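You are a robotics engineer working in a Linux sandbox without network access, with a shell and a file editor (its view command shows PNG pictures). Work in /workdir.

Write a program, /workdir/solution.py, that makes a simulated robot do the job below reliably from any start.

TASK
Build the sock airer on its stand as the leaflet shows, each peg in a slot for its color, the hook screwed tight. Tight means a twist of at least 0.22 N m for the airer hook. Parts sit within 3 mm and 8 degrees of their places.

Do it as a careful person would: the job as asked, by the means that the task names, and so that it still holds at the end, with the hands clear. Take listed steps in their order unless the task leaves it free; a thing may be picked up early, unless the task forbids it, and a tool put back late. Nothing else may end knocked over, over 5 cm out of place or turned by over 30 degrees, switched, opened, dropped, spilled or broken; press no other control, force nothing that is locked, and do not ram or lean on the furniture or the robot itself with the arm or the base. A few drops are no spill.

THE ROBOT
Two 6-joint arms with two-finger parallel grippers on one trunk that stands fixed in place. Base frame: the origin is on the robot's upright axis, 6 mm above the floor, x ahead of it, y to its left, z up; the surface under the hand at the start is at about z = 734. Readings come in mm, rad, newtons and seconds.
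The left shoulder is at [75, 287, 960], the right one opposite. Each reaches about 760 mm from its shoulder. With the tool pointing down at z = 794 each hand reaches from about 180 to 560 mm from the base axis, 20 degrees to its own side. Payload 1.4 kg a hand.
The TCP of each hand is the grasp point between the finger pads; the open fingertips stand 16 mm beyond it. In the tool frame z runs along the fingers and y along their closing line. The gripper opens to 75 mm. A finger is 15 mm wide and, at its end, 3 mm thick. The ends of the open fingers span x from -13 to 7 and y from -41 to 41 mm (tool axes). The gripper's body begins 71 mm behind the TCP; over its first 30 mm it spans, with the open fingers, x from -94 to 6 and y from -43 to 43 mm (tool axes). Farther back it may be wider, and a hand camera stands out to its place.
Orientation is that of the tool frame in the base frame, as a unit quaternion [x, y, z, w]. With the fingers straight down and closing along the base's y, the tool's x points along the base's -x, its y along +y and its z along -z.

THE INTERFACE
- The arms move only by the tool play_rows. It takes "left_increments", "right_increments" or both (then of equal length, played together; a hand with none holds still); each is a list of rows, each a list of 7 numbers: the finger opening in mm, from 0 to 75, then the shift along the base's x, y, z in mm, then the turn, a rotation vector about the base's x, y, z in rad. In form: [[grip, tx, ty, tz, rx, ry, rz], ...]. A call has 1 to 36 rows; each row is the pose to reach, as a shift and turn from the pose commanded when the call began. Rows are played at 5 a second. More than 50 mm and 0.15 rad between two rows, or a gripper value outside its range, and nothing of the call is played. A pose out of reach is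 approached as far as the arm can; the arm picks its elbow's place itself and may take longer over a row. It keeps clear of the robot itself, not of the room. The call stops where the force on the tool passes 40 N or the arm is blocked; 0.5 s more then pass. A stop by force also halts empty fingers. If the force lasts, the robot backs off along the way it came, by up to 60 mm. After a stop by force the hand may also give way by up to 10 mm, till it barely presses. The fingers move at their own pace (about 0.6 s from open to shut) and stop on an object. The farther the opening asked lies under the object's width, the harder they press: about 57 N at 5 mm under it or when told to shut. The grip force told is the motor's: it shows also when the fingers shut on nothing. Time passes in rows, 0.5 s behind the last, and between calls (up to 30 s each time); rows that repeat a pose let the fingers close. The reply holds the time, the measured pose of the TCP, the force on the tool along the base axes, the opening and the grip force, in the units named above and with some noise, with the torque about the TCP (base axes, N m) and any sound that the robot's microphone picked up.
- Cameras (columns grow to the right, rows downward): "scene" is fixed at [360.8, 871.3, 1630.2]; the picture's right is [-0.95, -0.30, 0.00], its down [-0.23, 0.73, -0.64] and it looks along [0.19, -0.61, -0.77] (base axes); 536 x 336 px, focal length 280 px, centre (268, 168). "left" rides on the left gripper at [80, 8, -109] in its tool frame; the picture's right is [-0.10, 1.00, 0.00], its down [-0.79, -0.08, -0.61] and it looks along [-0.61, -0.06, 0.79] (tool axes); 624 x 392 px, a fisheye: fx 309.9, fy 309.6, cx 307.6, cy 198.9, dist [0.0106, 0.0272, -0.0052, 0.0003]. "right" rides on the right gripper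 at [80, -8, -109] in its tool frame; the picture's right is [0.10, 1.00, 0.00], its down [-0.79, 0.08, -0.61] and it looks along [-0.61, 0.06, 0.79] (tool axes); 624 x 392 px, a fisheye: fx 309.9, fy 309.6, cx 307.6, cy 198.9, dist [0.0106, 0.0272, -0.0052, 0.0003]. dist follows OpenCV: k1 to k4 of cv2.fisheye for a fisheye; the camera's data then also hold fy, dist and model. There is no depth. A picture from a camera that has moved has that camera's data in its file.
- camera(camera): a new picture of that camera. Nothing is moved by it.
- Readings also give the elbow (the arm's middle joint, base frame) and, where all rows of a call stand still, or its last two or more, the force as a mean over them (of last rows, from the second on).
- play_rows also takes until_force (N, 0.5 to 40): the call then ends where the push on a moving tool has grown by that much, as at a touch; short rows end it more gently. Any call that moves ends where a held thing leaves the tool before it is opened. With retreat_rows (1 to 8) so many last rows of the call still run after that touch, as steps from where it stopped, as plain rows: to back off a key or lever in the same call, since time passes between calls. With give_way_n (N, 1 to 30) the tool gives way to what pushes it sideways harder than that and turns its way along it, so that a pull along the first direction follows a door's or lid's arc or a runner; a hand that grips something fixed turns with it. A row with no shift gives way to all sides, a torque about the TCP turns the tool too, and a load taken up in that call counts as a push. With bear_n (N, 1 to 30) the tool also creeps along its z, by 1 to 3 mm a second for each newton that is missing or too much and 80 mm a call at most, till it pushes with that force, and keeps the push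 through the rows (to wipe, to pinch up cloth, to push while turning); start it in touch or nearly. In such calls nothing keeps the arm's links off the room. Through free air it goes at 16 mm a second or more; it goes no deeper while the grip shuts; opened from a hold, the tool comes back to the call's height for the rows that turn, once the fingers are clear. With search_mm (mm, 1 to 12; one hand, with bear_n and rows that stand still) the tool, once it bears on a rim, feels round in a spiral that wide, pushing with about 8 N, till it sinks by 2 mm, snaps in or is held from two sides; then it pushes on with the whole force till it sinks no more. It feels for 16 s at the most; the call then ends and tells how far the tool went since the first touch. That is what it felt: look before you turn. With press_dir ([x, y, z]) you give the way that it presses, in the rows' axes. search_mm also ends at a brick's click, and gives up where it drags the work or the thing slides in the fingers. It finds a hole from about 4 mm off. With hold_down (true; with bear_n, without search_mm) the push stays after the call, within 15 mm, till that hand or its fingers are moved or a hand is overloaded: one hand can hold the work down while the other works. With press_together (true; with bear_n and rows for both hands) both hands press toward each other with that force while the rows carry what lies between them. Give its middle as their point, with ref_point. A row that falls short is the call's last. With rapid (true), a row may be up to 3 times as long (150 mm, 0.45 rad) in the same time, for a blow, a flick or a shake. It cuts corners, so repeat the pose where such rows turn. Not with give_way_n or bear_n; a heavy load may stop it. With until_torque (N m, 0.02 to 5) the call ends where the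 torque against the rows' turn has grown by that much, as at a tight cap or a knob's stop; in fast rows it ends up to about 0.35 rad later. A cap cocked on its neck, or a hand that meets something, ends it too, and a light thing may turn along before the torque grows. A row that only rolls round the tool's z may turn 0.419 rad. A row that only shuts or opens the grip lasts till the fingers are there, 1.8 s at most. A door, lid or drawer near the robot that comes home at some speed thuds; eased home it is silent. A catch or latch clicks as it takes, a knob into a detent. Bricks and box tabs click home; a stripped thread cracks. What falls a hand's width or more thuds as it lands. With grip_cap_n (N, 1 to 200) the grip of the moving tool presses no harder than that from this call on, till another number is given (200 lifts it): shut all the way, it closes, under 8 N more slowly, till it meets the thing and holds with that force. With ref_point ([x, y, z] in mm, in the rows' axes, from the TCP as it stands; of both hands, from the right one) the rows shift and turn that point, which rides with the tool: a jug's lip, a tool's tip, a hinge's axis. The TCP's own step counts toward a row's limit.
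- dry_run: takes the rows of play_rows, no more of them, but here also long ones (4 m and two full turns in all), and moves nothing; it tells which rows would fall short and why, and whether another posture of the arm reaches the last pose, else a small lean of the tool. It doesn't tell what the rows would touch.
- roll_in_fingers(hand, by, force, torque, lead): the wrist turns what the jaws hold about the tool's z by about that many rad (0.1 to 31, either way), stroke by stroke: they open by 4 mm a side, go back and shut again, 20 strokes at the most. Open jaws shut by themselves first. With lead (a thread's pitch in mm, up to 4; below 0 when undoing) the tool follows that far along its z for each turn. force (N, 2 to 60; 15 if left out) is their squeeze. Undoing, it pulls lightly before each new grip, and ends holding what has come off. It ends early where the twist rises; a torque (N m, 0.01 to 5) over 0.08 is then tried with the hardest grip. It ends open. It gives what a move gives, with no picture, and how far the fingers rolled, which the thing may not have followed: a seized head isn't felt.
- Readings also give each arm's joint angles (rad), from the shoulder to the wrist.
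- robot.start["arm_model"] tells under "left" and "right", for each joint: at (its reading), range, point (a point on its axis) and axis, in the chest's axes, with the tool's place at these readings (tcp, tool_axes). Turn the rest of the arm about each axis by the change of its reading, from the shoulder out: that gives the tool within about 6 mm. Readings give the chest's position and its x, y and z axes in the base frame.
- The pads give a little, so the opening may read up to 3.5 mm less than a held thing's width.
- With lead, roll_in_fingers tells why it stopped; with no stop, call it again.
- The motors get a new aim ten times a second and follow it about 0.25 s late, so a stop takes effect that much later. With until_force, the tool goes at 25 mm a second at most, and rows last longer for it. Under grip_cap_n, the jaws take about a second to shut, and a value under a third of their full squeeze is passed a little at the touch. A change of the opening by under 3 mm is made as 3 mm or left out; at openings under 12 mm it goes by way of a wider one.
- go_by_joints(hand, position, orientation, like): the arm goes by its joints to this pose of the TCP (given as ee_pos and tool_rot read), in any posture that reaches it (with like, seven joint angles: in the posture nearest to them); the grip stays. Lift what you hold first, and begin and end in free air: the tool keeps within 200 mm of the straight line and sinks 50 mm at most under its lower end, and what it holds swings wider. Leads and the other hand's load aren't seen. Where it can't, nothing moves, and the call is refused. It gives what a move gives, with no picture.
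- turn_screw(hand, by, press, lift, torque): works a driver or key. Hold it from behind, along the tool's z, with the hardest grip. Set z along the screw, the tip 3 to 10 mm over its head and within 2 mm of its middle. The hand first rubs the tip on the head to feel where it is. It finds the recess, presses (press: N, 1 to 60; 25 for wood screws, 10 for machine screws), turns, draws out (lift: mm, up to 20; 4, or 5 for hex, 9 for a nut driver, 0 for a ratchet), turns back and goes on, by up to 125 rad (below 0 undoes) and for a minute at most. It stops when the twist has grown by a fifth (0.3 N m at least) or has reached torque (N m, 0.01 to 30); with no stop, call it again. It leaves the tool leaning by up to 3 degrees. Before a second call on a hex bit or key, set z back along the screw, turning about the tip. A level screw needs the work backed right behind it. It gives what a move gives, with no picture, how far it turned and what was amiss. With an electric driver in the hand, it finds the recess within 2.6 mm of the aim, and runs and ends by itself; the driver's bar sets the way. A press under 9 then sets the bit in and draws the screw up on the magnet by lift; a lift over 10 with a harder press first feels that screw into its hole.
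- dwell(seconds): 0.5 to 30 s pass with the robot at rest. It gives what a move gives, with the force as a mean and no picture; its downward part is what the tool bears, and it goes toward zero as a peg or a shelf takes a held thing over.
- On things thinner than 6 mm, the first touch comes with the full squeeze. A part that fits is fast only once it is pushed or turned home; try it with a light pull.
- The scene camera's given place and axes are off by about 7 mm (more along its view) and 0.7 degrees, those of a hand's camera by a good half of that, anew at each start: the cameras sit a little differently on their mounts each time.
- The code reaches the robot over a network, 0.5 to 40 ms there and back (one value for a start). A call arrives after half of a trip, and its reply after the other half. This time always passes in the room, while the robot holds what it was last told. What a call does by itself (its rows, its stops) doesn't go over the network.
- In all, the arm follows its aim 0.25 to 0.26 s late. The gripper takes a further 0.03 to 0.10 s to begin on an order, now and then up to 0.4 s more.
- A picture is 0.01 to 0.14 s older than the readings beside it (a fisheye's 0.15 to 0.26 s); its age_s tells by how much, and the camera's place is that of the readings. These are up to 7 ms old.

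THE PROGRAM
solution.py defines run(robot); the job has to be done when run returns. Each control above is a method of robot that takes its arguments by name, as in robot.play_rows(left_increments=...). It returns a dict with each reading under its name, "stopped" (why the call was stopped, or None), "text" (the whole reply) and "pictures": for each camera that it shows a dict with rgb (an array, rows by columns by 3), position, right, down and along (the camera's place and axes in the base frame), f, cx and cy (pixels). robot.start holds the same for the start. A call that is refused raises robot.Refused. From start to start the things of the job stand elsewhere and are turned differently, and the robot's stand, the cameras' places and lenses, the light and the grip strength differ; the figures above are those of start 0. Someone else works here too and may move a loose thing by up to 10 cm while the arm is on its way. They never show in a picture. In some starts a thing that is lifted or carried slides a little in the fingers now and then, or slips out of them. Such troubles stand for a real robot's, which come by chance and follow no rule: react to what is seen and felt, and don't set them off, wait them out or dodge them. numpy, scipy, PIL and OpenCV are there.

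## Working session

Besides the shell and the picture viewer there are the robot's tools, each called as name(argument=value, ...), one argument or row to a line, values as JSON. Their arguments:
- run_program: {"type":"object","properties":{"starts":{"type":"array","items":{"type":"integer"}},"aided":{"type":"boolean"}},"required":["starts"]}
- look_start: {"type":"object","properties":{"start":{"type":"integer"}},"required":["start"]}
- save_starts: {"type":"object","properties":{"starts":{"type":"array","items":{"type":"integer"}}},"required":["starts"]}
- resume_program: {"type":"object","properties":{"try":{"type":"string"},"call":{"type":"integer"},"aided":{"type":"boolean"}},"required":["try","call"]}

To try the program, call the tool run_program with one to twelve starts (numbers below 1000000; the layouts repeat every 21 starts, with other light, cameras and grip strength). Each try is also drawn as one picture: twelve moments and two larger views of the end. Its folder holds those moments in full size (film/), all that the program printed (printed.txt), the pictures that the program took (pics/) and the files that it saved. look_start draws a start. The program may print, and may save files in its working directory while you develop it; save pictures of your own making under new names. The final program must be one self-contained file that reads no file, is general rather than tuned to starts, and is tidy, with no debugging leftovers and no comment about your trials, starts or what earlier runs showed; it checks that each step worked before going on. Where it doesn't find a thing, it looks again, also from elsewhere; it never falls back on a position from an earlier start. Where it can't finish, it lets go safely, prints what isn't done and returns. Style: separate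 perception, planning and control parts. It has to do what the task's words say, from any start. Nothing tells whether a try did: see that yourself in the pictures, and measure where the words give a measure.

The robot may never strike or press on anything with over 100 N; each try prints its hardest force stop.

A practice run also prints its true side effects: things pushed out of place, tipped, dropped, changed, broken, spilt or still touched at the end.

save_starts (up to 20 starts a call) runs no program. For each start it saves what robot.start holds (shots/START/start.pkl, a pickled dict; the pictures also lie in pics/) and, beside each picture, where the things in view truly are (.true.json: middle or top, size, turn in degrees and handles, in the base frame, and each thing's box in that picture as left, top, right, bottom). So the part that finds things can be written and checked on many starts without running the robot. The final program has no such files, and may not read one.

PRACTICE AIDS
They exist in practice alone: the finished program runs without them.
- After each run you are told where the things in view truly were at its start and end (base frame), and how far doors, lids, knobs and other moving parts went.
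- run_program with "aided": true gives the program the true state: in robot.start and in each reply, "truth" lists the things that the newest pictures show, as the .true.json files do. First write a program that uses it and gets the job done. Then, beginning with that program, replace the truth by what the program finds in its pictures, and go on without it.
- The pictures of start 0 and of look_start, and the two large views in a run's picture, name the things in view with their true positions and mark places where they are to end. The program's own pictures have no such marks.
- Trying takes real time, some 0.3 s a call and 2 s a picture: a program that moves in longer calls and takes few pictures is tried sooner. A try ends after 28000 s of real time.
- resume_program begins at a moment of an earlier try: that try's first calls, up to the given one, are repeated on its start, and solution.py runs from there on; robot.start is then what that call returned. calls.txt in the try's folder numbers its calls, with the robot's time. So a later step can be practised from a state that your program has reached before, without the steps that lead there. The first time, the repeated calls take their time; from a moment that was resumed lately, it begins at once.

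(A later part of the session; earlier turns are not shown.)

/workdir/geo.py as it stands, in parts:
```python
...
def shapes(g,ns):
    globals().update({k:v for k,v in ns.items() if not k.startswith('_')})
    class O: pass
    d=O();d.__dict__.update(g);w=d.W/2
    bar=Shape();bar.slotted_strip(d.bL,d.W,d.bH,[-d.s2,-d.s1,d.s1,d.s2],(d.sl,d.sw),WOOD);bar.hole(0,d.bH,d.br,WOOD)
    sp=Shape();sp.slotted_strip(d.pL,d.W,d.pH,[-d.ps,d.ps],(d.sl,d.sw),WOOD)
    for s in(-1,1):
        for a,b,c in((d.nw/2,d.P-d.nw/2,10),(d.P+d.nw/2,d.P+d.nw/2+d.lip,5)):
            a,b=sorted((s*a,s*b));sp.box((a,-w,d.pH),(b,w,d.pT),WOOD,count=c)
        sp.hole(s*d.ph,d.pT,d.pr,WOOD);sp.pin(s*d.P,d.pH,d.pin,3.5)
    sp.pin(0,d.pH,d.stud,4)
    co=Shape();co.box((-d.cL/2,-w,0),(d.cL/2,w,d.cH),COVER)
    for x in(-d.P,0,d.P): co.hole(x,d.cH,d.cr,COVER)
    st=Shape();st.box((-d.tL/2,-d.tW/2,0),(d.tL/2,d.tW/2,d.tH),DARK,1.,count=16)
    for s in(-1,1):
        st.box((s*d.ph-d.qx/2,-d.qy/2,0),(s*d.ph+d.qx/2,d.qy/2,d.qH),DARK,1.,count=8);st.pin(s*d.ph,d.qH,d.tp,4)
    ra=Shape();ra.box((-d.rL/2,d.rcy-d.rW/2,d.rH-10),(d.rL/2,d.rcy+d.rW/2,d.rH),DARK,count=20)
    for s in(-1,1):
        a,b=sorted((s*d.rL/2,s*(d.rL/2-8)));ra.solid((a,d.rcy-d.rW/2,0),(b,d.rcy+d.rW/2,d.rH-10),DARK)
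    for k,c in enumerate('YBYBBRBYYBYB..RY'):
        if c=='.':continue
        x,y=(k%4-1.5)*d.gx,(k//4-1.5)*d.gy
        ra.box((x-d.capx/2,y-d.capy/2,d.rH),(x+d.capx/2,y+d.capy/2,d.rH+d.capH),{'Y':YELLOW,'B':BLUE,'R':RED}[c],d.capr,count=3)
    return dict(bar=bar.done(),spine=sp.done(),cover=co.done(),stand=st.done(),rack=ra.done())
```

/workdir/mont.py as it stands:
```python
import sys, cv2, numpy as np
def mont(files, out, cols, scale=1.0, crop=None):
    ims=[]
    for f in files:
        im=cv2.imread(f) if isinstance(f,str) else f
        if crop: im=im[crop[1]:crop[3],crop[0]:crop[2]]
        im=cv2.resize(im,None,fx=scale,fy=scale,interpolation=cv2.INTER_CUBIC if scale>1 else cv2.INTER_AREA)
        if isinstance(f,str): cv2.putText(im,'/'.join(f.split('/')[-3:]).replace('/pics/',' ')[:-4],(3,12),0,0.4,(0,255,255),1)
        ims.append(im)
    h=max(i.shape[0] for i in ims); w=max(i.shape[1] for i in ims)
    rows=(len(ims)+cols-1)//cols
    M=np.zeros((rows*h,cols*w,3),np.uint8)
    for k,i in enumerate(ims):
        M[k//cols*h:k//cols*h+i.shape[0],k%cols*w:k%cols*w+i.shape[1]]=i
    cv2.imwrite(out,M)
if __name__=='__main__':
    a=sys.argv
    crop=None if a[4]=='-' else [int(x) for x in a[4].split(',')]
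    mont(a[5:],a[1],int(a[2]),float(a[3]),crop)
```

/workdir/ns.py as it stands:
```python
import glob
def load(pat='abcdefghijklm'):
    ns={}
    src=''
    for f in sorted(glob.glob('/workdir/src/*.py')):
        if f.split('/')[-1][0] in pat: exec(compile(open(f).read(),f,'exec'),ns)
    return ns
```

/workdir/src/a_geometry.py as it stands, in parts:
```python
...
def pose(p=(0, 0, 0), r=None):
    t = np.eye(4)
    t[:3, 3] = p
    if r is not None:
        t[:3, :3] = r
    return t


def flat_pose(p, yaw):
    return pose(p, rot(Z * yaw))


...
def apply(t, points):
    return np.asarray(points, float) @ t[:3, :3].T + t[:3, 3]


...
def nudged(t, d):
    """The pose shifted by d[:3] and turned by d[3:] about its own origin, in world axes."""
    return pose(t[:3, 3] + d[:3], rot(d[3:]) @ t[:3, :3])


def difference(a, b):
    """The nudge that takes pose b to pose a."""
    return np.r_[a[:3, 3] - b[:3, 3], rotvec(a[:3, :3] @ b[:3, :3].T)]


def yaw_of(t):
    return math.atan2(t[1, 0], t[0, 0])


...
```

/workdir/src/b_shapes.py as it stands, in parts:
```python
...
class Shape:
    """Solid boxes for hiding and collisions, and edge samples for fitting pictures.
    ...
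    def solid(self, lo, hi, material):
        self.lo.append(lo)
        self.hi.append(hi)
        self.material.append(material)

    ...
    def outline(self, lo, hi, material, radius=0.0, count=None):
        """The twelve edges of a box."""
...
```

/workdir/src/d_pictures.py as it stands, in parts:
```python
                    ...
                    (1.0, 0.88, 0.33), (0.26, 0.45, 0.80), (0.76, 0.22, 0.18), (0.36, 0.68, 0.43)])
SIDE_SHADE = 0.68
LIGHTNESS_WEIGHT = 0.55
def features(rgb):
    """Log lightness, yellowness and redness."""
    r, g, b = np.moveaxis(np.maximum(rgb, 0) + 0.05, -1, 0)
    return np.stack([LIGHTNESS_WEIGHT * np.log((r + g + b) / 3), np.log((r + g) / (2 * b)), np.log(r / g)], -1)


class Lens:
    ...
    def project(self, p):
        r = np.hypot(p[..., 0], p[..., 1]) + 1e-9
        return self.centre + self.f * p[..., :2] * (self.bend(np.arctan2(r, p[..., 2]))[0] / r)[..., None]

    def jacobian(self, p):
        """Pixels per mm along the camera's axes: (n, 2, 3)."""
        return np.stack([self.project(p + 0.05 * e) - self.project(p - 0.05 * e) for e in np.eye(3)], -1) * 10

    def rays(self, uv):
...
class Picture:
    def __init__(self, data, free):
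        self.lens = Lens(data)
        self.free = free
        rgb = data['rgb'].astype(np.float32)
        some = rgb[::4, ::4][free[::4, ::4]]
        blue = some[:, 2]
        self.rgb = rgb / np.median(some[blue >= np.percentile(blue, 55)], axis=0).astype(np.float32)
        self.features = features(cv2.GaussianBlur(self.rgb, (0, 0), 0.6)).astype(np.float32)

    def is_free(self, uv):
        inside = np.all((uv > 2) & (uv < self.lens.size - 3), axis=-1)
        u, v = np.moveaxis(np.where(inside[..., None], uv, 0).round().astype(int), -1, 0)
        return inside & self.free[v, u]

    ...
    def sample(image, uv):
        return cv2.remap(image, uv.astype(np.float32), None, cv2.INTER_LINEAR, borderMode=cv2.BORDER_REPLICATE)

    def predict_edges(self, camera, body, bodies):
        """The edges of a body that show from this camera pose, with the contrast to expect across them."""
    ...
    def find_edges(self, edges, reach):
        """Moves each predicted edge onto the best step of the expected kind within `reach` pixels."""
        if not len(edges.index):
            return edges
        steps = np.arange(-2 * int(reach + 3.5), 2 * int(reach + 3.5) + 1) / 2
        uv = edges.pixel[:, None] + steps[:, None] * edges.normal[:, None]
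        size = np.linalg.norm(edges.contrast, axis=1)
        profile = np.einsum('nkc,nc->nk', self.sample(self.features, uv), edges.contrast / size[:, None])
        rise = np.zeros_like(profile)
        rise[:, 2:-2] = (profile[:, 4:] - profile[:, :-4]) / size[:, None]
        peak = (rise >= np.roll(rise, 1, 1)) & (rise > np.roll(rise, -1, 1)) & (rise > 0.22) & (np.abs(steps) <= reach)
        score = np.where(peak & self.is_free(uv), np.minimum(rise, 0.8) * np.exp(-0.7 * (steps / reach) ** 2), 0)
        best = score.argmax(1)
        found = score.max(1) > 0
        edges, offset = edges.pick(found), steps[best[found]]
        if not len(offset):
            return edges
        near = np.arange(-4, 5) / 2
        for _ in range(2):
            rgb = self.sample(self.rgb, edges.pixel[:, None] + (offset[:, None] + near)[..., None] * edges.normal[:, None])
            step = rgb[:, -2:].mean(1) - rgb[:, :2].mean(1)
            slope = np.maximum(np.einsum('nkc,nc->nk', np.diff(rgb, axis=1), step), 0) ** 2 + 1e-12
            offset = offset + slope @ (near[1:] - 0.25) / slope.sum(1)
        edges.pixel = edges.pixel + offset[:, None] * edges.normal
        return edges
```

View /workdir/v/a.png

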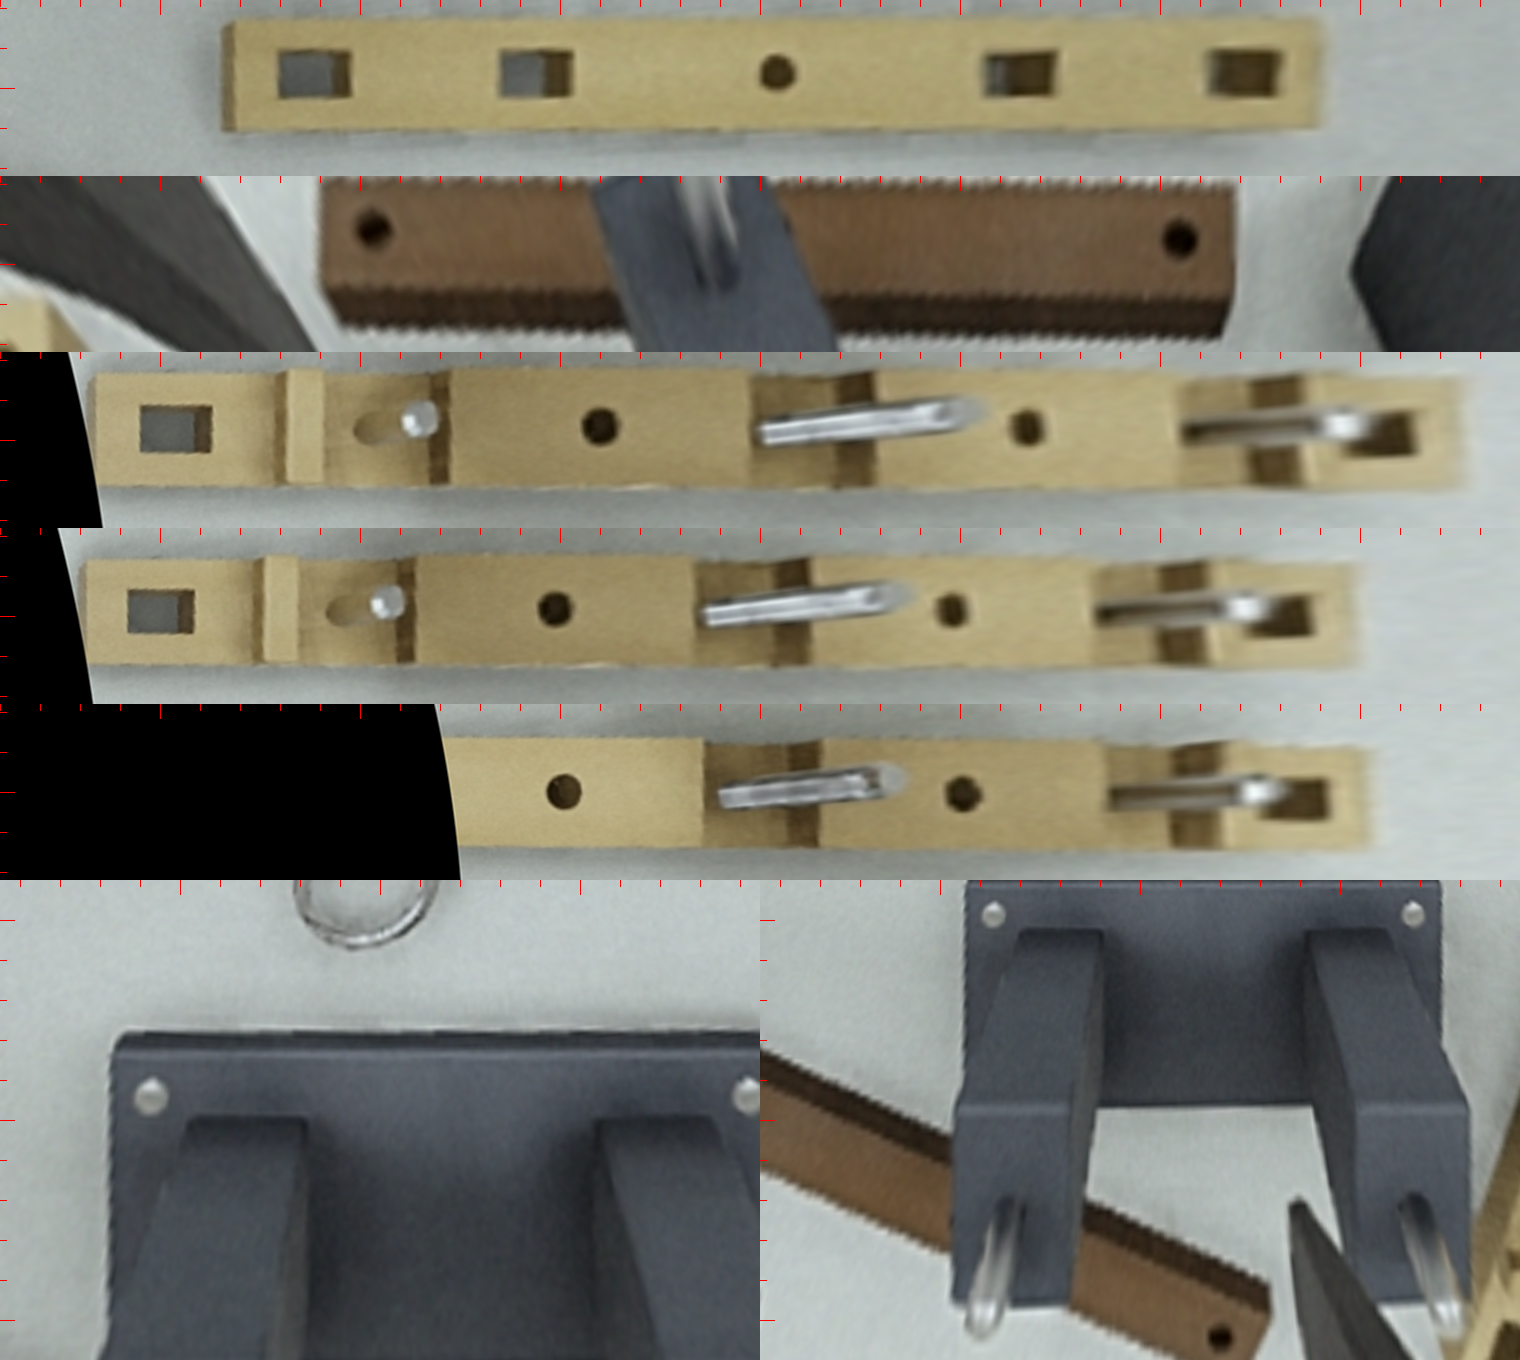

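```bash
cd /workdir; cat > ba.py <<'E'
import pickle,cv2,sys,numpy as np,time
import ns,geo,lib0
N=ns.load();globals().update({k:v for k,v in N.items() if not k.startswith('_')})
np.set_printoptions(precision=2,suppress=True,linewidth=200)
s,pics=pickle.load(open('cal0.pkl','rb'))
pics=pics[:35]+pics[40:75]
def gmask(h):
    st=np.array([p['rgb'].max(2) for p in pics if p['h']==h])
    m=(np.percentile(st,92,axis=0)<115).astype(np.uint8)
    m[345:,130:500]=1
    m=cv2.morphologyEx(m,cv2.MORPH_CLOSE,np.ones((15,15),np.uint8))
    return cv2.dilate(m,np.ones((7,7),np.uint8))==0
free={h:gmask(h) for h in('left','right')}
PI=[Picture(p,free[p['h']]) for p in pics]
read=[pose(p['position'],Rotation.from_matrix(np.array([p['right'],p['down'],p['along']]).T).as_matrix()) for p in pics]
g=dict(geo.G0);g.update(s1=60,s2=115,sl=18,ps=147,pH=14,pT=26,tL=170,tW=84,qy=50,qH=72)
objs=[('bar',584,619,-18),('bar',648,400,9),('bar',593,510,5),('spine',574,265,-25),('cover',648,19,-120),('stand',583,106,84),('rack',467.5,-205,-96)]
O=[flat_pose((x,y,734),a*DEG) for _,x,y,a in objs]
cams=[r.copy() for r in read]
fixed={'pin','stud','tp','bL'}
import os
if os.path.exists('ba.pkl') and len(sys.argv)>1: g,O,cams=pickle.load(open('ba.pkl','rb'))[:3];sched=[3,2,2]
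else: sched=[12,8,6,4,3,3,2]
keys=[k for k in g if k not in fixed]
def bodies(sh): return [(sh[o[0]],t,1.) for o,t in zip(objs,O)]
def coarse(i,B):
    # search small camera rotations by colour-class agreement of predicted edges
    P=PI[i];E=[P.predict_edges(cams[i],b,B) for b in B]
    uv=np.vstack([e.pixel for e in E]);n=np.vstack([e.normal for e in E]);c=np.vstack([e.contrast for e in E])
    r=P.lens.rays(uv)[::2];n=n[::2];c=c[::2];best=(-1,None);F=cv2.GaussianBlur(P.features,(0,0),1.5)
    gr=np.arange(-6,6.1,.6)*DEG
    for a in gr:
      for b in gr:
        for w in(-3*DEG,0,3*DEG):
          u=P.lens.project(r@rot([a,b,w]))
          d=P.sample(F,np.stack([u-3*n,u+3*n],1));sc=np.clip(((d[:,1]-d[:,0])*c).sum(1)/(c*c).sum(1),-.3,.7)@P.is_free(u)
          if sc>best[0]: best=(sc,[a,b,w])
    cams[i]=cams[i]@pose(r=rot(best[1]))
if len(sched)>3:
    B=bodies(geo.shapes(g,N))
    for i in range(len(pics)): coarse(i,B)
lensp=np.zeros(8)
for rnd,reach in enumerate(sched):
    sh=geo.shapes(g,N);B=bodies(sh);t0=time.time()
    M=[[P.find_edges(P.predict_edges(c,b,B),reach) for b in B] for P,c in zip(PI,cams)]
    dS={}
    for k in keys:
        g2=dict(g);g2[k]+=1e-4;s2=geo.shapes(g2,N)
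        dS[k]={n:(s2[n].edges[:,[0,1,2,12]]-sh[n].edges[:,[0,1,2,12]])/1e-4 if len(s2[n].edges)==len(sh[n].edges) else 0*sh[n].edges[:,:4] for n in sh}
    D={n:np.stack([dS[k][n] for k in keys],-1) for n in sh}
    nc=6*len(pics);no=3*len(O);n=nc+no+len(keys);dg=np.zeros(len(keys))
    for it in range(5):
        H=np.zeros((n,n));b=np.zeros(n);allr=[];per=[]
        for i,(P,c) in enumerate(zip(PI,cams)):
            rr=[]
            for j,e in enumerate(M[i]):
                if not len(e.index): continue
                nm=objs[j][0];Dj=D[nm][e.index];E=sh[nm].edges[e.index]
                pw=apply(O[j],E[:,:3]+Dj[:,:3]@dg);pc=apply(inv(c),pw)
                k=e.rounding/np.maximum(E[:,12],1e-6)
                r=((e.pixel-P.lens.project(pc))*e.normal).sum(1)-e.rounding-k*(Dj[:,3]@dg)
                gw=np.einsum('ni,nij->nj',e.normal,P.lens.jacobian(pc))@c[:3,:3].T
                J=np.c_[-gw,-np.cross(pw-c[:3,3],gw),gw[:,:2],np.cross(pw-O[j][:3,3],gw)[:,2],np.einsum('nj,njk->nk',gw@O[j][:3,:3],Dj[:,:3])+k[:,None]*Dj[:,3]]
                sg=max(.4,reach/(2+it*1.5));w=1/(1+(r/sg)**2)**2/sg**2
                idx=np.r_[6*i:6*i+6,nc+3*j:nc+3*j+3,nc+no:n]
                H[np.ix_(idx,idx)]+=J.T@(J*w[:,None]);b[idx]+=J.T@(w*r);rr.append(r)
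            rr=np.concatenate(rr);allr.append(rr);per.append((len(rr),round(float(np.median(np.abs(rr))),2)))
            w=1/np.array([15,15,15,.1,.1,.1])**2;H[6*i:6*i+6,6*i:6*i+6]+=np.diag(w);b[6*i:6*i+6]+=w*difference(read[i],c)
        H[nc:nc+no,nc:nc+no]+=np.diag([.01,.01,100]*len(O))
        for j in(0,3): H[nc+3*j,nc+3*j]+=1e3*(j==0);H[nc+3*j+1,nc+3*j+1]+=1e3*(j==0);H[nc+3*j+2,nc+3*j+2]+=0
        H[nc+no:,nc+no:]+=np.eye(len(keys))*(1e4 if rnd==0 and len(sched)>3 else 2)
        d=np.linalg.solve(H,b)
        cams=[nudged(c,d[6*i:6*i+6]) for i,c in enumerate(cams)]
        O=[nudged(t,np.r_[d[nc+3*j:nc+3*j+2],0,0,0,d[nc+3*j+2]]) for j,t in enumerate(O)];dg+=d[nc+no:]
    for k,x in zip(keys,dg): g[k]+=x
    print(reach,np.median(np.abs(np.concatenate(allr))),len(np.concatenate(allr)),time.time()-t0)
print({k:round(float(v),2) for k,v in g.items()});print([(t[:2,3].round(1),round(yaw_of(t)/DEG,1)) for t in O]);print(per)
C=np.linalg.inv(H)
pickle.dump((g,O,cams,[H[6*i:6*i+6,6*i:6*i+6] for i in range(len(pics))],per),open('ba.pkl','wb'))
ims=[]
for i in(2,8,13,29,37,42):
    im=cv2.resize(pics[i]['rgb'][:260,80:540,::-1],None,fx=1.7,fy=1.7,interpolation=cv2.INTER_CUBIC)
    for bd in bodies(geo.shapes(g,N)):
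        for u in PI[i].predict_edges(cams[i],bd,B).pixel: cv2.circle(im,tuple(((u-[80,0]+.5)*1.7-.5).round().astype(int)),1,(255,0,255),-1)
    ims.append(im)
from mont import mont
mont(ims,'v/a.png',2,1)
E
time python3 ba.py
```

```text
12 0.47321580321057877 44187 3.155648708343506
8 0.16989279637571403 45950 3.2604875564575195
6 0.15475543541932862 46008 3.312980890274048
4 0.14836829903392357 45602 3.3296806812286377
3 0.14466132143699023 45440 3.3759007453918457
3 0.14350172187781723 45457 3.1718368530273438
2 0.1407643374294249 45054 3.0656323432922363
{'W': 27.67, 'bL': 268.0, 'bH': 11.22, 's1': 59.63, 's2': 114.32, 'sl': 17.56, 'sw': 11.79, 'br': 4.33, 'pL': 333.71, 'pH': 13.41, 'pT': 21.2, 'P': 99.35, 'nw': 29.19, 'lip': 9.11, 'ps': 147.1, 'ph': 49.68, 'pr': 4.18, 'pin': 36.0, 'stud': 47.0, 'cL': 226.26, 'cH': 9.38, 'cr': 4.18, 'tL': 168.15, 'tW': 78.5, 'tH': 9.13, 'qx': 29.15, 'qy': 48.74, 'qH': 73.8, 'tp': 94.0, 'capx': 21.51, 'capy': 15.44, 'capH': 14.22, 'capr': 2.17, 'rH': 64.91, 'rL': 197.88, 'rW': 198.34, 'gx': 53.7, 'gy': 49.71, 'rcy': -0.2}
[(array([584., 619.]), -18.2), (array([645.4, 399.2]), 8.4), (array([591.1, 510.4]), 4.3), (array([569.9, 265.5]), -25.8), (array([640.3,  18.4]), -121.2), (array([574.4, 110.5]), 83.4), (array([ 457.6, -202.8]), -96.7)]
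[(560, 0.15), (718, 0.15), (423, 0.15), (787, 0.12), (1041, 0.13), (398, 0.13), (914, 0.11), (397, 0.14), (247, 0.13), (1003, 0.13), (952, 0.12), (545, 0.15), (486, 0.15), (403, 0.16), (594, 0.11), (426, 0.1), (325, 0.13), (291, 0.17), (652, 0.16), (928, 0.15), (1044, 0.13), (970, 0.12), (718, 0.13), (889, 0.14), (827, 0.14), (305, 0.15), (438, 0.13), (595, 0.12), (1043, 0.12), (356, 0.16), (896, 0.16), (394, 0.14), (634, 0.12), (616, 0.14), (707, 0.13), (518, 0.14), (1231, 0.17), (257, 0.17), (812, 0.18), (272, 0.16), (634, 0.14), (625, 0.16), (535, 0.17), (451, 0.12), (977, 0.11), (717, 0.18), (844, 0.14), (230, 0.15), (283, 0.14), (1140, 0.12), (897, 0.17), (537, 0.17), (432, 0.18), (766, 0.16), (746, 0.14), (475, 0.18), (400, 0.11), (1065, 0.14), (811, 0.18), (912, 0.12), (567, 0.13), (560, 0.16), (302, 0.2), (527, 0.14), (463, 0.18), (603, 0.14), (548, 0.13), (1146, 0.19), (925, 0.14), (324, 0.15)]
real	0m38.696s
user	0m37.638s
sys	0m0.532s
```

View /workdir/v/a.png

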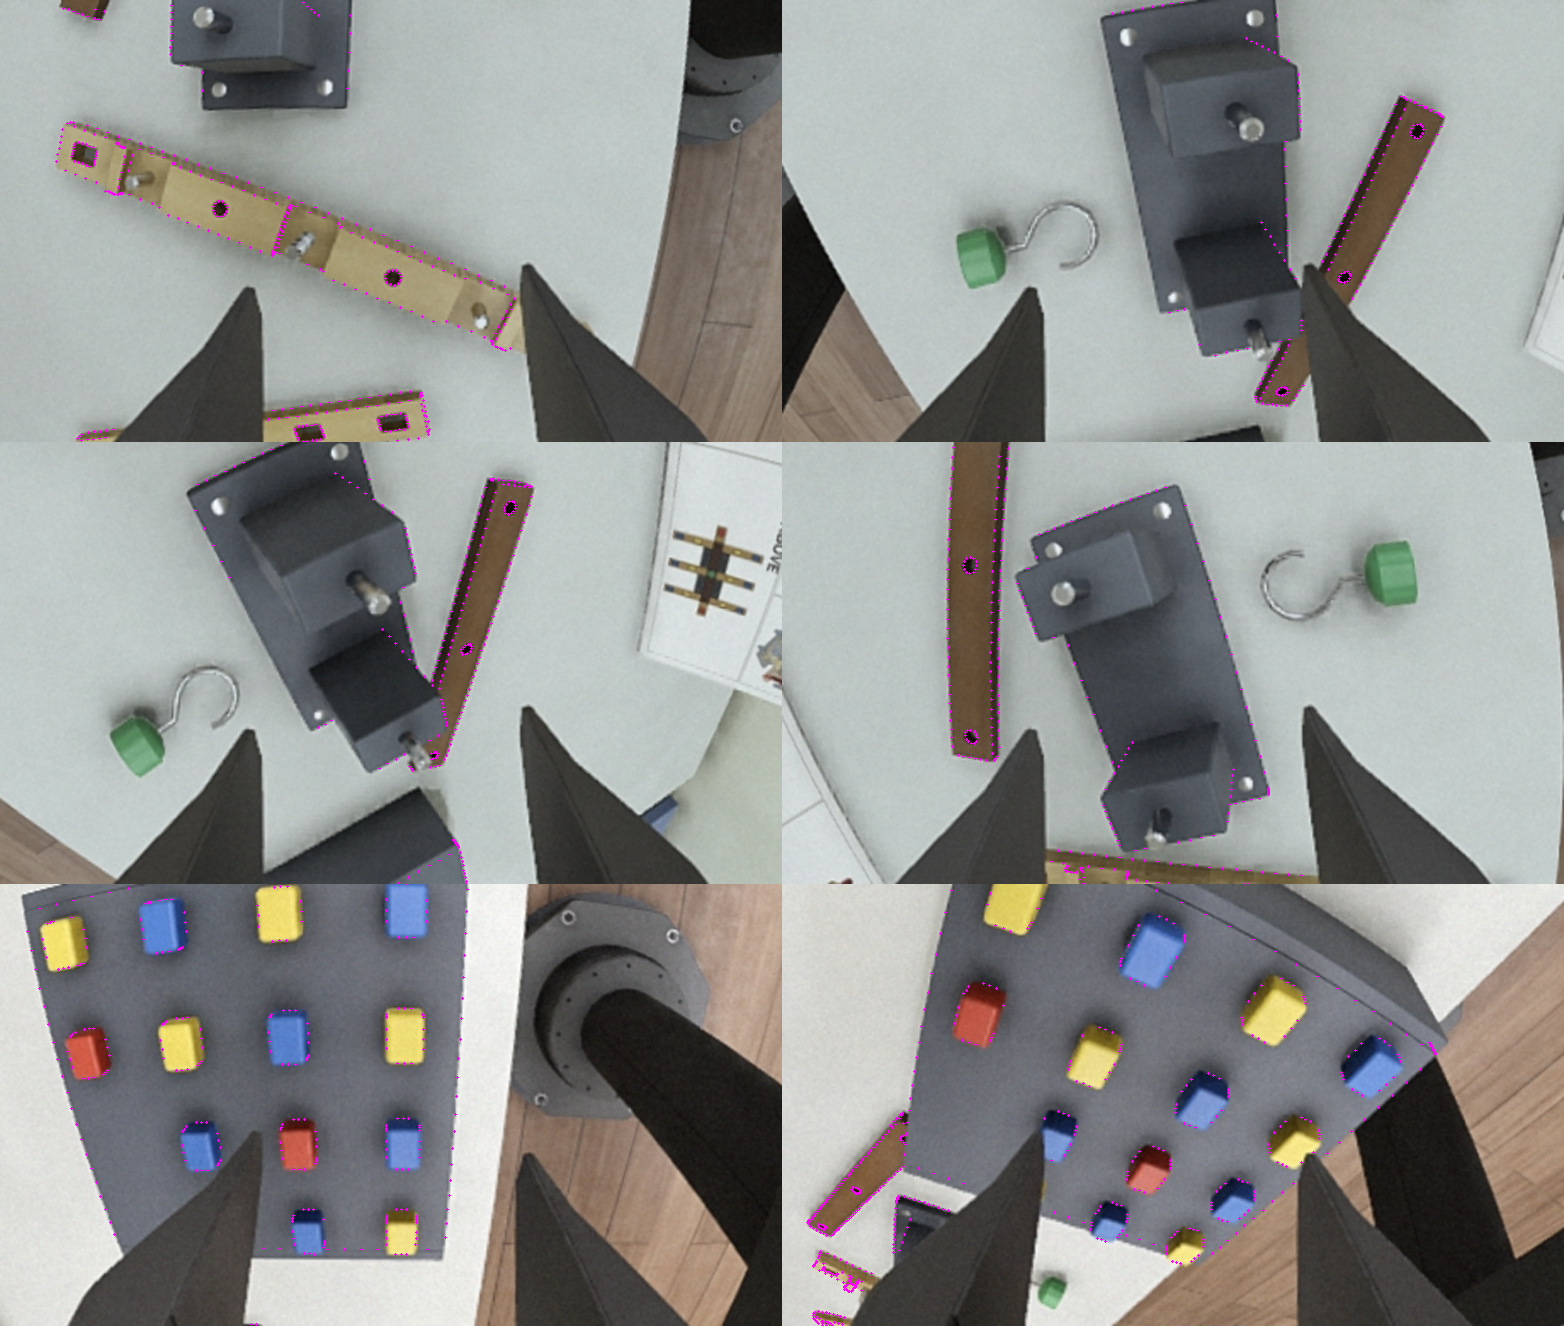

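```bash
cd /workdir; python3 - <<'E'
import re
s=open('geo.py').read()
s=s.replace("ra=Shape();ra.box((-d.rL/2,d.rcy-d.rW/2,d.rH-10),(d.rL/2,d.rcy+d.rW/2,d.rH),DARK,count=20)","ra=Shape();ra.solid((-d.rL/2,d.rcy-d.rW/2,d.rH-10),(d.rL/2,d.rcy+d.rW/2,d.rH),DARK);ra.outline((-d.rL/2,d.rcy-d.rW/2,0),(d.rL/2,d.rcy+d.rW/2,d.rH),DARK,count=20)")
open('geo.py','w').write(s)
import pickle
b=list(pickle.load(open('ba.pkl','rb')));b[0]['rL']=208.;pickle.dump(b,open('ba.pkl','wb'))
s=open('src/d_pictures.py').read()
s=s.replace("self.features = features(cv2","self.light = self.rgb ** GAMMA\n        self.features = features(cv2").replace("rgb = self.sample(self.rgb, edges","rgb = self.sample(self.light, edges").replace("SIDE_SHADE = 0.68","GAMMA = 2.2\nSIDE_SHADE = 0.68")
open('src/d_pictures.py','w').write(s)
s=open('ba.py').read()
s=s.replace("print({k:round(float(v),2) for k,v in g.items()})","print({k:round(float(v)*100/g['P'],2) for k,v in g.items()})").replace(";print(per)","").replace("sched=[3,2,2]","sched=[5,3,2]").replace("np.set_printoptions","N['GAMMA']=float(sys.argv[1]);np.set_printoptions")
open('ba.py','w').write(s)
E
python3 ba.py 1.0|tail -3;python3 ba.py 2.2|tail -3; python3 ba.py 1.6|tail -3
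```

```text
2 0.13877593263350596 46472 3.257852077484131
{'W': np.float64(27.85), 'bL': np.float64(269.82), 'bH': np.float64(11.3), 's1': np.float64(60.04), 's2': np.float64(115.09), 'sl': np.float64(17.68), 'sw': np.float64(11.88), 'br': np.float64(4.36), 'pL': np.float64(335.91), 'pH': np.float64(13.49), 'pT': np.float64(21.34), 'P': np.float64(100.0), 'nw': np.float64(29.4), 'lip': np.float64(9.17), 'ps': np.float64(148.07), 'ph': np.float64(50.0), 'pr': np.float64(4.2), 'pin': np.float64(36.24), 'stud': np.float64(47.32), 'cL': np.float64(227.7), 'cH': np.float64(9.43), 'cr': np.float64(4.2), 'tL': np.float64(169.26), 'tW': np.float64(78.98), 'tH': np.float64(9.2), 'qx': np.float64(29.34), 'qy': np.float64(49.07), 'qH': np.float64(74.29), 'tp': np.float64(94.64), 'capx': np.float64(21.77), 'capy': np.float64(15.68), 'capH': np.float64(14.66), 'capr': np.float64(2.57), 'rH': np.float64(65.16), 'rL': np.float64(215.26), 'rW': np.float64(199.32), 'gx': np.float64(53.98), 'gy': np.float64(49.97), 'rcy': np.float64(-0.12)}
[(array([584., 619.]), -18.3), (array([645.3, 399. ]), 8.4), (array([591.1, 510.3]), 4.3), (array([569.8, 265.3]), -25.9), (array([640.1,  18.3]), -121.2), (array([574.2, 110.4]), 83.3), (array([ 457.4, -202.7]), -96.7)]
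2 0.13540192530462714 46417 3.2806239128112793
{'W': np.float64(27.92), 'bL': np.float64(269.99), 'bH': np.float64(11.75), 's1': np.float64(60.06), 's2': np.float64(115.16), 'sl': np.float64(18.34), 'sw': np.float64(12.46), 'br': np.float64(4.71), 'pL': np.float64(336.24), 'pH': np.float64(13.91), 'pT': np.float64(21.81), 'P': np.float64(100.0), 'nw': np.float64(29.37), 'lip': np.float64(9.26), 'ps': np.float64(148.12), 'ph': np.float64(50.01), 'pr': np.float64(4.57), 'pin': np.float64(36.27), 'stud': np.float64(47.35), 'cL': np.float64(227.99), 'cH': np.float64(10.07), 'cr': np.float64(4.69), 'tL': np.float64(169.6), 'tW': np.float64(79.37), 'tH': np.float64(9.66), 'qx': np.float64(29.57), 'qy': np.float64(49.37), 'qH': np.float64(74.67), 'tp': np.float64(94.7), 'capx': np.float64(21.18), 'capy': np.float64(15.1), 'capH': np.float64(13.95), 'capr': np.float64(1.34), 'rH': np.float64(65.65), 'rL': np.float64(215.39), 'rW': np.float64(199.69), 'gx': np.float64(53.96), 'gy': np.float64(49.97), 'rcy': np.float64(-0.02)}
[(array([584., 619.]), -18.3), (array([645.2, 399. ]), 8.4), (array([591.1, 510.3]), 4.2), (array([569.8, 265.3]), -25.9), (array([640. ,  18.3]), -121.2), (array([574.2, 110.4]), 83.3), (array([ 457.4, -202.5]), -96.7)]
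2 0.13171550518858152 46413 3.551910400390625
{'W': np.float64(27.89), 'bL': np.float64(269.93), 'bH': np.float64(11.55), 's1': np.float64(60.05), 's2': np.float64(115.14), 'sl': np.float64(18.05), 'sw': np.float64(12.2), 'br': np.float64(4.56), 'pL': np.float64(336.09), 'pH': np.float64(13.73), 'pT': np.float64(21.59), 'P': np.float64(100.0), 'nw': np.float64(29.38), 'lip': np.float64(9.22), 'ps': np.float64(148.1), 'ph': np.float64(50.01), 'pr': np.float64(4.41), 'pin': np.float64(36.26), 'stud': np.float64(47.34), 'cL': np.float64(227.87), 'cH': np.float64(9.78), 'cr': np.float64(4.49), 'tL': np.float64(169.45), 'tW': np.float64(79.19), 'tH': np.float64(9.44), 'qx': np.float64(29.45), 'qy': np.float64(49.23), 'qH': np.float64(74.49), 'tp': np.float64(94.68), 'capx': np.float64(21.51), 'capy': np.float64(15.43), 'capH': np.float64(14.27), 'capr': np.float64(1.97), 'rH': np.float64(65.43), 'rL': np.float64(215.34), 'rW': np.float64(199.52), 'gx': np.float64(53.96), 'gy': np.float64(49.97), 'rcy': np.float64(-0.08)}
[(array([584.1, 619. ]), -18.3), (array([645.3, 399. ]), 8.4), (array([591.1, 510.3]), 4.2), (array([569.8, 265.3]), -25.9), (array([640. ,  18.3]), -121.2), (array([574.2, 110.4]), 83.3), (array([ 457.4, -202.6]), -96.7)]
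```

```bash
cd /workdir; sed -i 's/^GAMMA = 2.2/GAMMA = 1.7/' src/d_pictures.py; cat > kinfit.py <<'E'
import pickle,numpy as np,ns,lib0
N=ns.load();globals().update({k:v for k,v in N.items() if not k.startswith('_')})
from scipy.optimize import least_squares
np.set_printoptions(precision=2,suppress=True,linewidth=200)
s,pics=pickle.load(open('cal0.pkl','rb'));pics=pics[:35]+pics[40:75]
g,O,cams,Hs,per=pickle.load(open('ba.pkl','rb'))
read=[pose(p['position'],Rotation.from_matrix(np.array([p['right'],p['down'],p['along']]).T).as_matrix()) for p in pics]
# align BA frame to truth with object positions
tr=np.array([(584,619),(648,400),(593,510),(574,265),(648,19),(467.5,-205)]);es=np.array([O[k][:2,3] for k in(0,1,2,3,4,6)])
a=tr[:,0]+1j*tr[:,1];b=es[:,0]+1j*es[:,1];m=np.vdot(b-b.mean(),a-a.mean())/np.vdot(b-b.mean(),b-b.mean());t=a.mean()-m*b.mean()
print(abs(m),np.angle(m)/DEG,np.abs(m*b+t-a),'stand',m*(O[5][0,3]+1j*O[5][1,3])+t)
W=flat_pose((t.real,t.imag,0),np.angle(m))
cams=[W@pose((c[:3,3]-[0,0,734])*abs(m)+[0,0,734],c[:3,:3]) for c in cams]
for h in('left','right'):
    A=lib0.Arm(s,h);I=[i for i,p in enumerate(pics) if p['h']==h]
    tools=[pose(pics[i]['read'][h+'_ee_pos'],Rotation.from_quat(pics[i]['read'][h+'_tool_rot']).as_matrix()) for i in I]
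    Ms=[inv(t)@read[i] for t,i in zip(tools,I)]
    M=pose(np.mean([m[:3,3] for m in Ms],0),Rotation.from_matrix([m[:3,:3] for m in Ms]).mean().as_matrix())
    print(h,'mount',M[:3,3],np.std([difference(m,M)*[1,1,1,57,57,57] for m in Ms],0))
    Q=[];TA=[]
    for i in I:
        T=read[i]@inv(M);q,e=A.ik(T[:3,3],T[:3,:3],np.array(pics[i]['read'][h+'_joint angles'])[A.idx]);Q.append(q)
        p,R,J,P=A.fk(q,True);ax=J[3:].T
        pts=[(P[1]+P[2])/2,(P[2]+P[3])/2,P[3],P[4],p+R@[-35,0,-90]];ms=[1.4,1.0,.4,.4,.8];first=[1,2,2,3,5]
        TA.append([sum(m*9.81e-3*np.cross(x-P[j],-Z)@ax[j] for x,m,f in zip(pts,ms,first) if j<=f) for j in range(6)])
    Q=np.array(Q);TA=np.array(TA)
    D=np.sign(np.diff(Q,axis=0,prepend=Q[:1]))
    def model(x,k,use):
        dq=x[:6]+use[0]*x[12:18]*TA[k]+use[1]*x[18:24]*D[k]+use[2]*x[24:30]*np.tanh(TA[k]/.05)+use[3]*x[30:36]*(Q[k]-Q.mean(0))
        p,R=A.fk(Q[k]+dq)
        c=pose(p,R)@M@pose(x[6:9],rot(x[9:12]))
        return use[4] and nudged(pose(),x[36:42])@c or c if not use[4] else nudged(pose(),x[36:42])@c
    def res(x,use): return np.array([difference(cams[i],model(x,k,use)) for k,i in enumerate(I)])
    sc=np.array([1,1,1,300,300,300]);pr=np.r_[[.1]*6,[8]*3,[.02]*3,[.1]*6,[.02]*6,[.02]*6,[.05]*6,[10]*3,[.02]*3]
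    for use in([0,0,0,0,0],[1,0,0,0,0],[1,1,0,0,0],[1,0,1,0,0],[1,1,1,0,0],[1,1,1,1,0],[1,1,1,1,1]):
        r=least_squares(lambda x:np.r_[(res(x,use)*sc).ravel(),x/pr*.5],np.zeros(42),x_scale=pr,max_nfev=8)
        x=r.x;e=res(x,use)
        print(use,'rms',(e*[1,1,1,57.3,57.3,57.3]).std(0),'off',x[:6]/DEG,'mount',x[6:9],x[9:12]/DEG)
        for u,nm,sl in zip(use,('comp deg/Nm','dir','load','gain','base'),range(12,42,6)):
            if u and sum(use) in(1,3,5): print('      ',nm,x[sl:sl+6]/DEG if nm!='base' else np.r_[x[36:39],x[39:42]/DEG])
    print('torque range',TA.min(0),TA.max(0))
E
python3 kinfit.py
```

```text
1.000800853606017 0.7196096417764024 [0.15 0.35 0.6  0.32 0.48 0.34] stand (580.6966928973851+109.94424244157385j)
left mount [  79.95    7.96 -108.55] [0.15 0.2  0.16 0.06 0.07 0.04]
[0, 0, 0, 0, 0] rms [0.78 1.29 1.02 0.35 0.12 0.18] off [-0.1   0.35 -0.15  0.57  0.15 -0.02] mount [0.36 1.13 0.38] [-0.03 -0.04 -0.05]
[1, 0, 0, 0, 0] rms [0.73 1.25 0.95 0.34 0.12 0.17] off [-0.1   0.39 -1.96  0.44  0.15 -0.02] mount [0.39 0.89 0.65] [-0.04 -0.03 -0.04]
       comp deg/Nm [ 0.   -0.    0.31  0.38 -0.16  1.  ]
[1, 1, 0, 0, 0] rms [0.49 0.92 0.93 0.34 0.1  0.15] off [-0.1   0.5  -2.42  0.46  0.13 -0.02] mount [ 0.39  1.27 -0.03] [-0.05 -0.02 -0.03]
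[1, 0, 1, 0, 0] rms [0.73 1.24 0.96 0.34 0.11 0.17] off [-0.1   0.38 -1.88 -0.51  0.15 -0.01] mount [0.39 0.88 0.66] [-0.05 -0.03 -0.04]
[1, 1, 1, 0, 0] rms [0.48 0.91 0.94 0.34 0.1  0.15] off [-0.1   0.5  -2.3  -0.6   0.13 -0.02] mount [ 0.38  1.27 -0.03] [-0.06 -0.03 -0.04]
       comp deg/Nm [ -0.    -0.01   0.38   0.18  -1.15 -15.94]
       dir [-0.14  0.01  0.04 -0.03 -0.09 -0.07]
       load [-0.    0.02 -0.09  1.08  0.12  0.93]
[1, 1, 1, 1, 0] rms [0.39 0.76 0.93 0.33 0.1  0.17] off [-0.1  -1.41 -1.81 -0.88  0.15 -0.02] mount [ 0.36  1.28 -0.2 ] [ 0.01 -0.02 -0.04]
[1, 1, 1, 1, 1] rms [0.36 0.53 0.31 0.07 0.06 0.1 ] off [-1.19  0.63 -0.51 -0.72 -0.21  0.11] mount [ 0.59  1.16 -0.1 ] [-0.03 -0.03 -0.06]
       comp deg/Nm [-0.    0.    0.19 -0.01 -0.25 -5.43]
       dir [-0.1  -0.02  0.02  0.   -0.05 -0.08]
       load [ 0.    0.03 -0.02  1.32  0.07  0.55]
       gain [ 0.04  0.17 -0.12 -0.31 -0.4   0.04]
       base [17.17  1.18 -3.78  0.04 -1.18 -1.1 ]
torque range [ 0.    8.53  4.94  0.09 -0.25 -0.04] [ 0.   12.87  5.88  0.87  0.23  0.04]
right mount [  80.58   -7.08 -108.34] [0.18 0.19 0.15 0.07 0.08 0.05]
[0, 0, 0, 0, 0] rms [2.75 4.11 3.46 0.22 0.24 0.15] off [-1.13  3.01 -4.92  6.75 -1.7  -4.49] mount [-3.51  1.78  4.34] [-0.33  0.26  0.16]
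[1, 0, 0, 0, 0] rms [2.39 4.08 1.84 0.31 0.37 0.15] off [ -1.14   4.48 -11.79   6.58  -1.7   -4.51] mount [-3.28  1.96  3.9 ] [-0.31  0.28  0.17]
       comp deg/Nm [-0.   -0.15  1.24  0.12 -0.22 -0.85]
[1, 1, 0, 0, 0] rms [2.34 3.24 1.85 0.28 0.37 0.22] off [ -1.14   4.73 -11.81   6.35  -1.71  -4.54] mount [-3.14  3.58  2.4 ] [-0.33  0.29  0.16]
[1, 0, 1, 0, 0] rms [2.38 4.08 1.84 0.31 0.37 0.15] off [ -1.14   4.3  -11.33   6.45  -1.7   -4.51] mount [-3.28  1.96  3.91] [-0.31  0.28  0.17]
[1, 1, 1, 0, 0] rms [2.33 3.23 1.86 0.28 0.37 0.22] off [ -1.14   4.54 -11.34   6.27  -1.72  -4.54] mount [-3.15  3.58  2.41] [-0.33  0.29  0.16]
       comp deg/Nm [-0.   -0.16  1.28 -0.27 -1.43  5.38]
       dir [-0.35  0.01  0.02 -0.09 -0.15 -0.17]
       load [-0.    0.18 -0.45  0.1   0.17 -0.83]
[1, 1, 1, 1, 0] rms [1.7  2.3  1.87 0.27 0.38 0.36] off [-1.05  5.3  -9.6   5.21 -1.77 -4.47] mount [-3.1   5.32 -0.65] [-0.22  0.28  0.16]
[1, 1, 1, 1, 1] rms [1.47 0.56 0.44 0.1  0.14 0.12] off [-1.31 -1.88  2.22  5.21 -1.81 -3.44] mount [-2.77  6.48 -3.28] [-0.31  0.29  0.2 ]
       comp deg/Nm [-0.    0.24 -0.62  1.21  1.44  0.9 ]
       dir [-0.13 -0.05 -0.01 -0.06 -0.04 -0.03]
       load [-0.   -0.08  0.09  0.31  0.12 -0.21]
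       gain [-0.06 -1.75 -0.25  0.38  0.85 -0.04]
       base [ 20.44  -6.37 -13.36  -0.16  -0.49   1.24]
torque range [ 0.    4.82  4.94  0.02 -0.23 -0.04] [ 0.   12.99  5.89  0.91  0.23  0.04]
```

```bash
cd /workdir; cat > kinfit2.py <<'E'
exec(open('kinfit.py').read().split("    def model(x,k,use)")[0]+"    DATA[h]=(A,I,M,Q,TA,D)" if not globals().setdefault('DATA',{}) else '')
for h,(A,I,M,Q,TA,D) in DATA.items():
    names=[];pri=[]
    def add(n,s): names.append(n);pri.append(s)
    for j in range(6): add(f'off{j}',.05)
    for k in range(6): add(f'mount{k}',5 if k<3 else .007)
    for j in range(6):
        for k in range(6): add(f'link{j}_{"xyzabc"[k]}',5 if k<3 else .02)
    for nm,sg in(('comp',.01),('dir',.005),('load',.005),('sin',.02),('cos',.02),('sin2',.01),('cos2',.01)):
        for j in range(6): add(f'{nm}{j}',sg)
    pri=np.array(pri)
    def model(x,k):
        q=Q[k];b=np.array([TA[k],D[k],np.tanh(TA[k]/.05),np.sin(q),np.cos(q),np.sin(2*q),np.cos(2*q)])
        q=q+x[:6]+(x[48:].reshape(-1,6)*b).sum(0)
        T=np.eye(4)
        for j in range(6):
            e=x[12+6*j:18+6*j];R=rot(e[3:])@rot(A.ax[j]*(q[j]-A.q0[j]))
            T=T@pose(A.pt[j]+e[:3]-R@A.pt[j],R)
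        return T@pose(A.p0,A.R0)@M@pose(x[6:9],rot(x[9:12]))
    sc=np.array([1,1,1,250,250,250])/.4
    def res(x): return np.array([difference(cams[i],model(x,k)) for k,i in enumerate(I)])
    x=np.zeros(len(pri))
    for it in range(3):
        r=(res(x)*sc).ravel();J=np.array([(r-(res(x+np.eye(len(x))[k]*pri[k]*1e-3)*sc).ravel())*1e3 for k in range(len(x))]).T
        y=r+J@(x/pri);x=np.linalg.solve(J.T@J+np.eye(len(x)),J.T@y)*pri
    print(h,'full rms',(res(x)*[1,1,1,57.3,57.3,57.3]).std(0))
    sel=list(range(12))
    def fit(sel):
        Js=J[:,sel];z=np.linalg.solve(Js.T@Js+np.eye(len(sel)),Js.T@y);e=y-Js@z;return e@e+z@z,z,e
    for it in range(12):
        c=[(fit(sel+[k])[0],k) for k in range(len(x)) if k not in sel];c.sort();sel.append(c[0][1])
        v,z,e=fit(sel);print(names[sel[-1]],round(v),(e.reshape(-1,6)/sc*[1,1,1,57.3,57.3,57.3]).std(0),[(names[k],round(v)) for v,k in c[1:3]])
    print({names[k]:round(float(zz*pri[k]*(1 if pri[k]>1 else 57.3)),2) for k,zz in zip(sel,z)})
E
python3 kinfit2.py
```

```text
1.000800853606017 0.7196096417764024 [0.15 0.35 0.6  0.32 0.48 0.34] stand (580.6966928973851+109.94424244157385j)
left mount [  79.95    7.96 -108.55] [0.15 0.2  0.16 0.06 0.07 0.04]
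right mount [  80.58   -7.08 -108.34] [0.18 0.19 0.15 0.07 0.08 0.05]
left full rms [0.32 0.44 0.28 0.08 0.07 0.08]
link0_b 1077 [0.87 1.47 0.58 0.17 0.1  0.17] [('link0_x', 1241), ('dir0', 1306)]
link0_x 519 [0.6  0.81 0.42 0.15 0.11 0.16] [('sin0', 723), ('sin20', 764)]
dir0 410 [0.49 0.6  0.4  0.15 0.1  0.15] [('sin24', 422), ('cos4', 423)]
sin24 303 [0.45 0.6  0.39 0.09 0.09 0.14] [('cos4', 304), ('load4', 307)]
sin25 266 [0.44 0.55 0.38 0.08 0.08 0.12] [('dir5', 270), ('sin5', 271)]
dir5 241 [0.41 0.55 0.38 0.08 0.08 0.11] [('comp2', 249), ('comp3', 253)]
comp2 224 [0.38 0.54 0.36 0.08 0.08 0.1 ] [('comp3', 226), ('cos3', 234)]
dir2 218 [0.37 0.55 0.34 0.08 0.07 0.1 ] [('link2_a', 218), ('link2_b', 218)]
link3_x 209 [0.37 0.54 0.31 0.08 0.07 0.1 ] [('link1_x', 210), ('dir4', 212)]
dir4 204 [0.37 0.53 0.32 0.07 0.07 0.1 ] [('load4', 207), ('link2_a', 207)]
link2_a 202 [0.37 0.53 0.32 0.07 0.07 0.1 ] [('link2_b', 202), ('link0_y', 202)]
comp3 200 [0.37 0.52 0.32 0.07 0.07 0.1 ] [('link1_a', 200), ('link3_a', 200)]
{'off0': -0.08, 'off1': 1.04, 'off2': -0.48, 'off3': 0.12, 'off4': -0.12, 'off5': 0.08, 'mount0': 0.62, 'mount1': 1.12, 'mount2': -0.11, 'mount3': -0.02, 'mount4': -0.04, 'mount5': -0.04, 'link0_b': -1.17, 'link0_x': 3.77, 'dir0': -0.1, 'sin24': 0.26, 'sin25': -0.11, 'dir5': -0.07, 'comp2': 0.2, 'dir2': 0.03, 'link3_x': -0.66, 'dir4': -0.05, 'link2_a': -0.09, 'comp3': 0.12}
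right full rms [0.91 0.58 0.44 0.1  0.1  0.11]
link0_x 2019 [2.17 1.3  0.75 0.2  0.19 0.15] [('link3_x', 7078), ('link1_x', 7185)]
link2_z 1374 [1.66 1.03 0.65 0.2  0.19 0.15] [('link1_z', 1557), ('link0_z', 1561)]
comp2 1180 [1.52 1.05 0.59 0.18 0.16 0.15] [('dir0', 1220), ('comp3', 1237)]
dir0 1036 [1.52 0.72 0.55 0.18 0.16 0.14] [('link4_z', 1129), ('sin21', 1139)]
sin2 1001 [1.46 0.71 0.61 0.18 0.16 0.14] [('cos22', 1004), ('link1_z', 1006)]
sin21 962 [1.42 0.71 0.59 0.16 0.17 0.14] [('load3', 972), ('link2_c', 973)]
sin22 820 [1.16 0.72 0.64 0.17 0.15 0.14] [('cos2', 842), ('comp1', 894)]
link2_c 784 [1.14 0.66 0.68 0.15 0.15 0.14] [('link2_b', 786), ('link2_a', 787)]
link3_y 756 [1.11 0.58 0.66 0.16 0.15 0.14] [('load4', 758), ('link1_y', 759)]
dir1 730 [1.11 0.58 0.59 0.16 0.15 0.14] [('load4', 733), ('load3', 735)]
load4 707 [1.11 0.57 0.59 0.15 0.14 0.14] [('load3', 708), ('link5_y', 711)]
link0_b 668 [1.12 0.54 0.61 0.12 0.14 0.13] [('load3', 684), ('link5_y', 690)]
{'off0': 0.09, 'off1': -0.17, 'off2': -2.47, 'off3': 5.41, 'off4': -1.66, 'off5': -3.45, 'mount0': -2.9, 'mount1': 5.86, 'mount2': -1.98, 'mount3': -0.37, 'mount4': 0.3, 'mount5': 0.19, 'link0_x': 19.42, 'link2_z': -7.46, 'comp2': 0.56, 'dir0': -0.11, 'sin2': -1.47, 'sin21': 1.03, 'sin22': -0.48, 'link2_c': -0.16, 'link3_y': -2.13, 'dir1': -0.06, 'load4': 0.16, 'link0_b': -0.42}
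```

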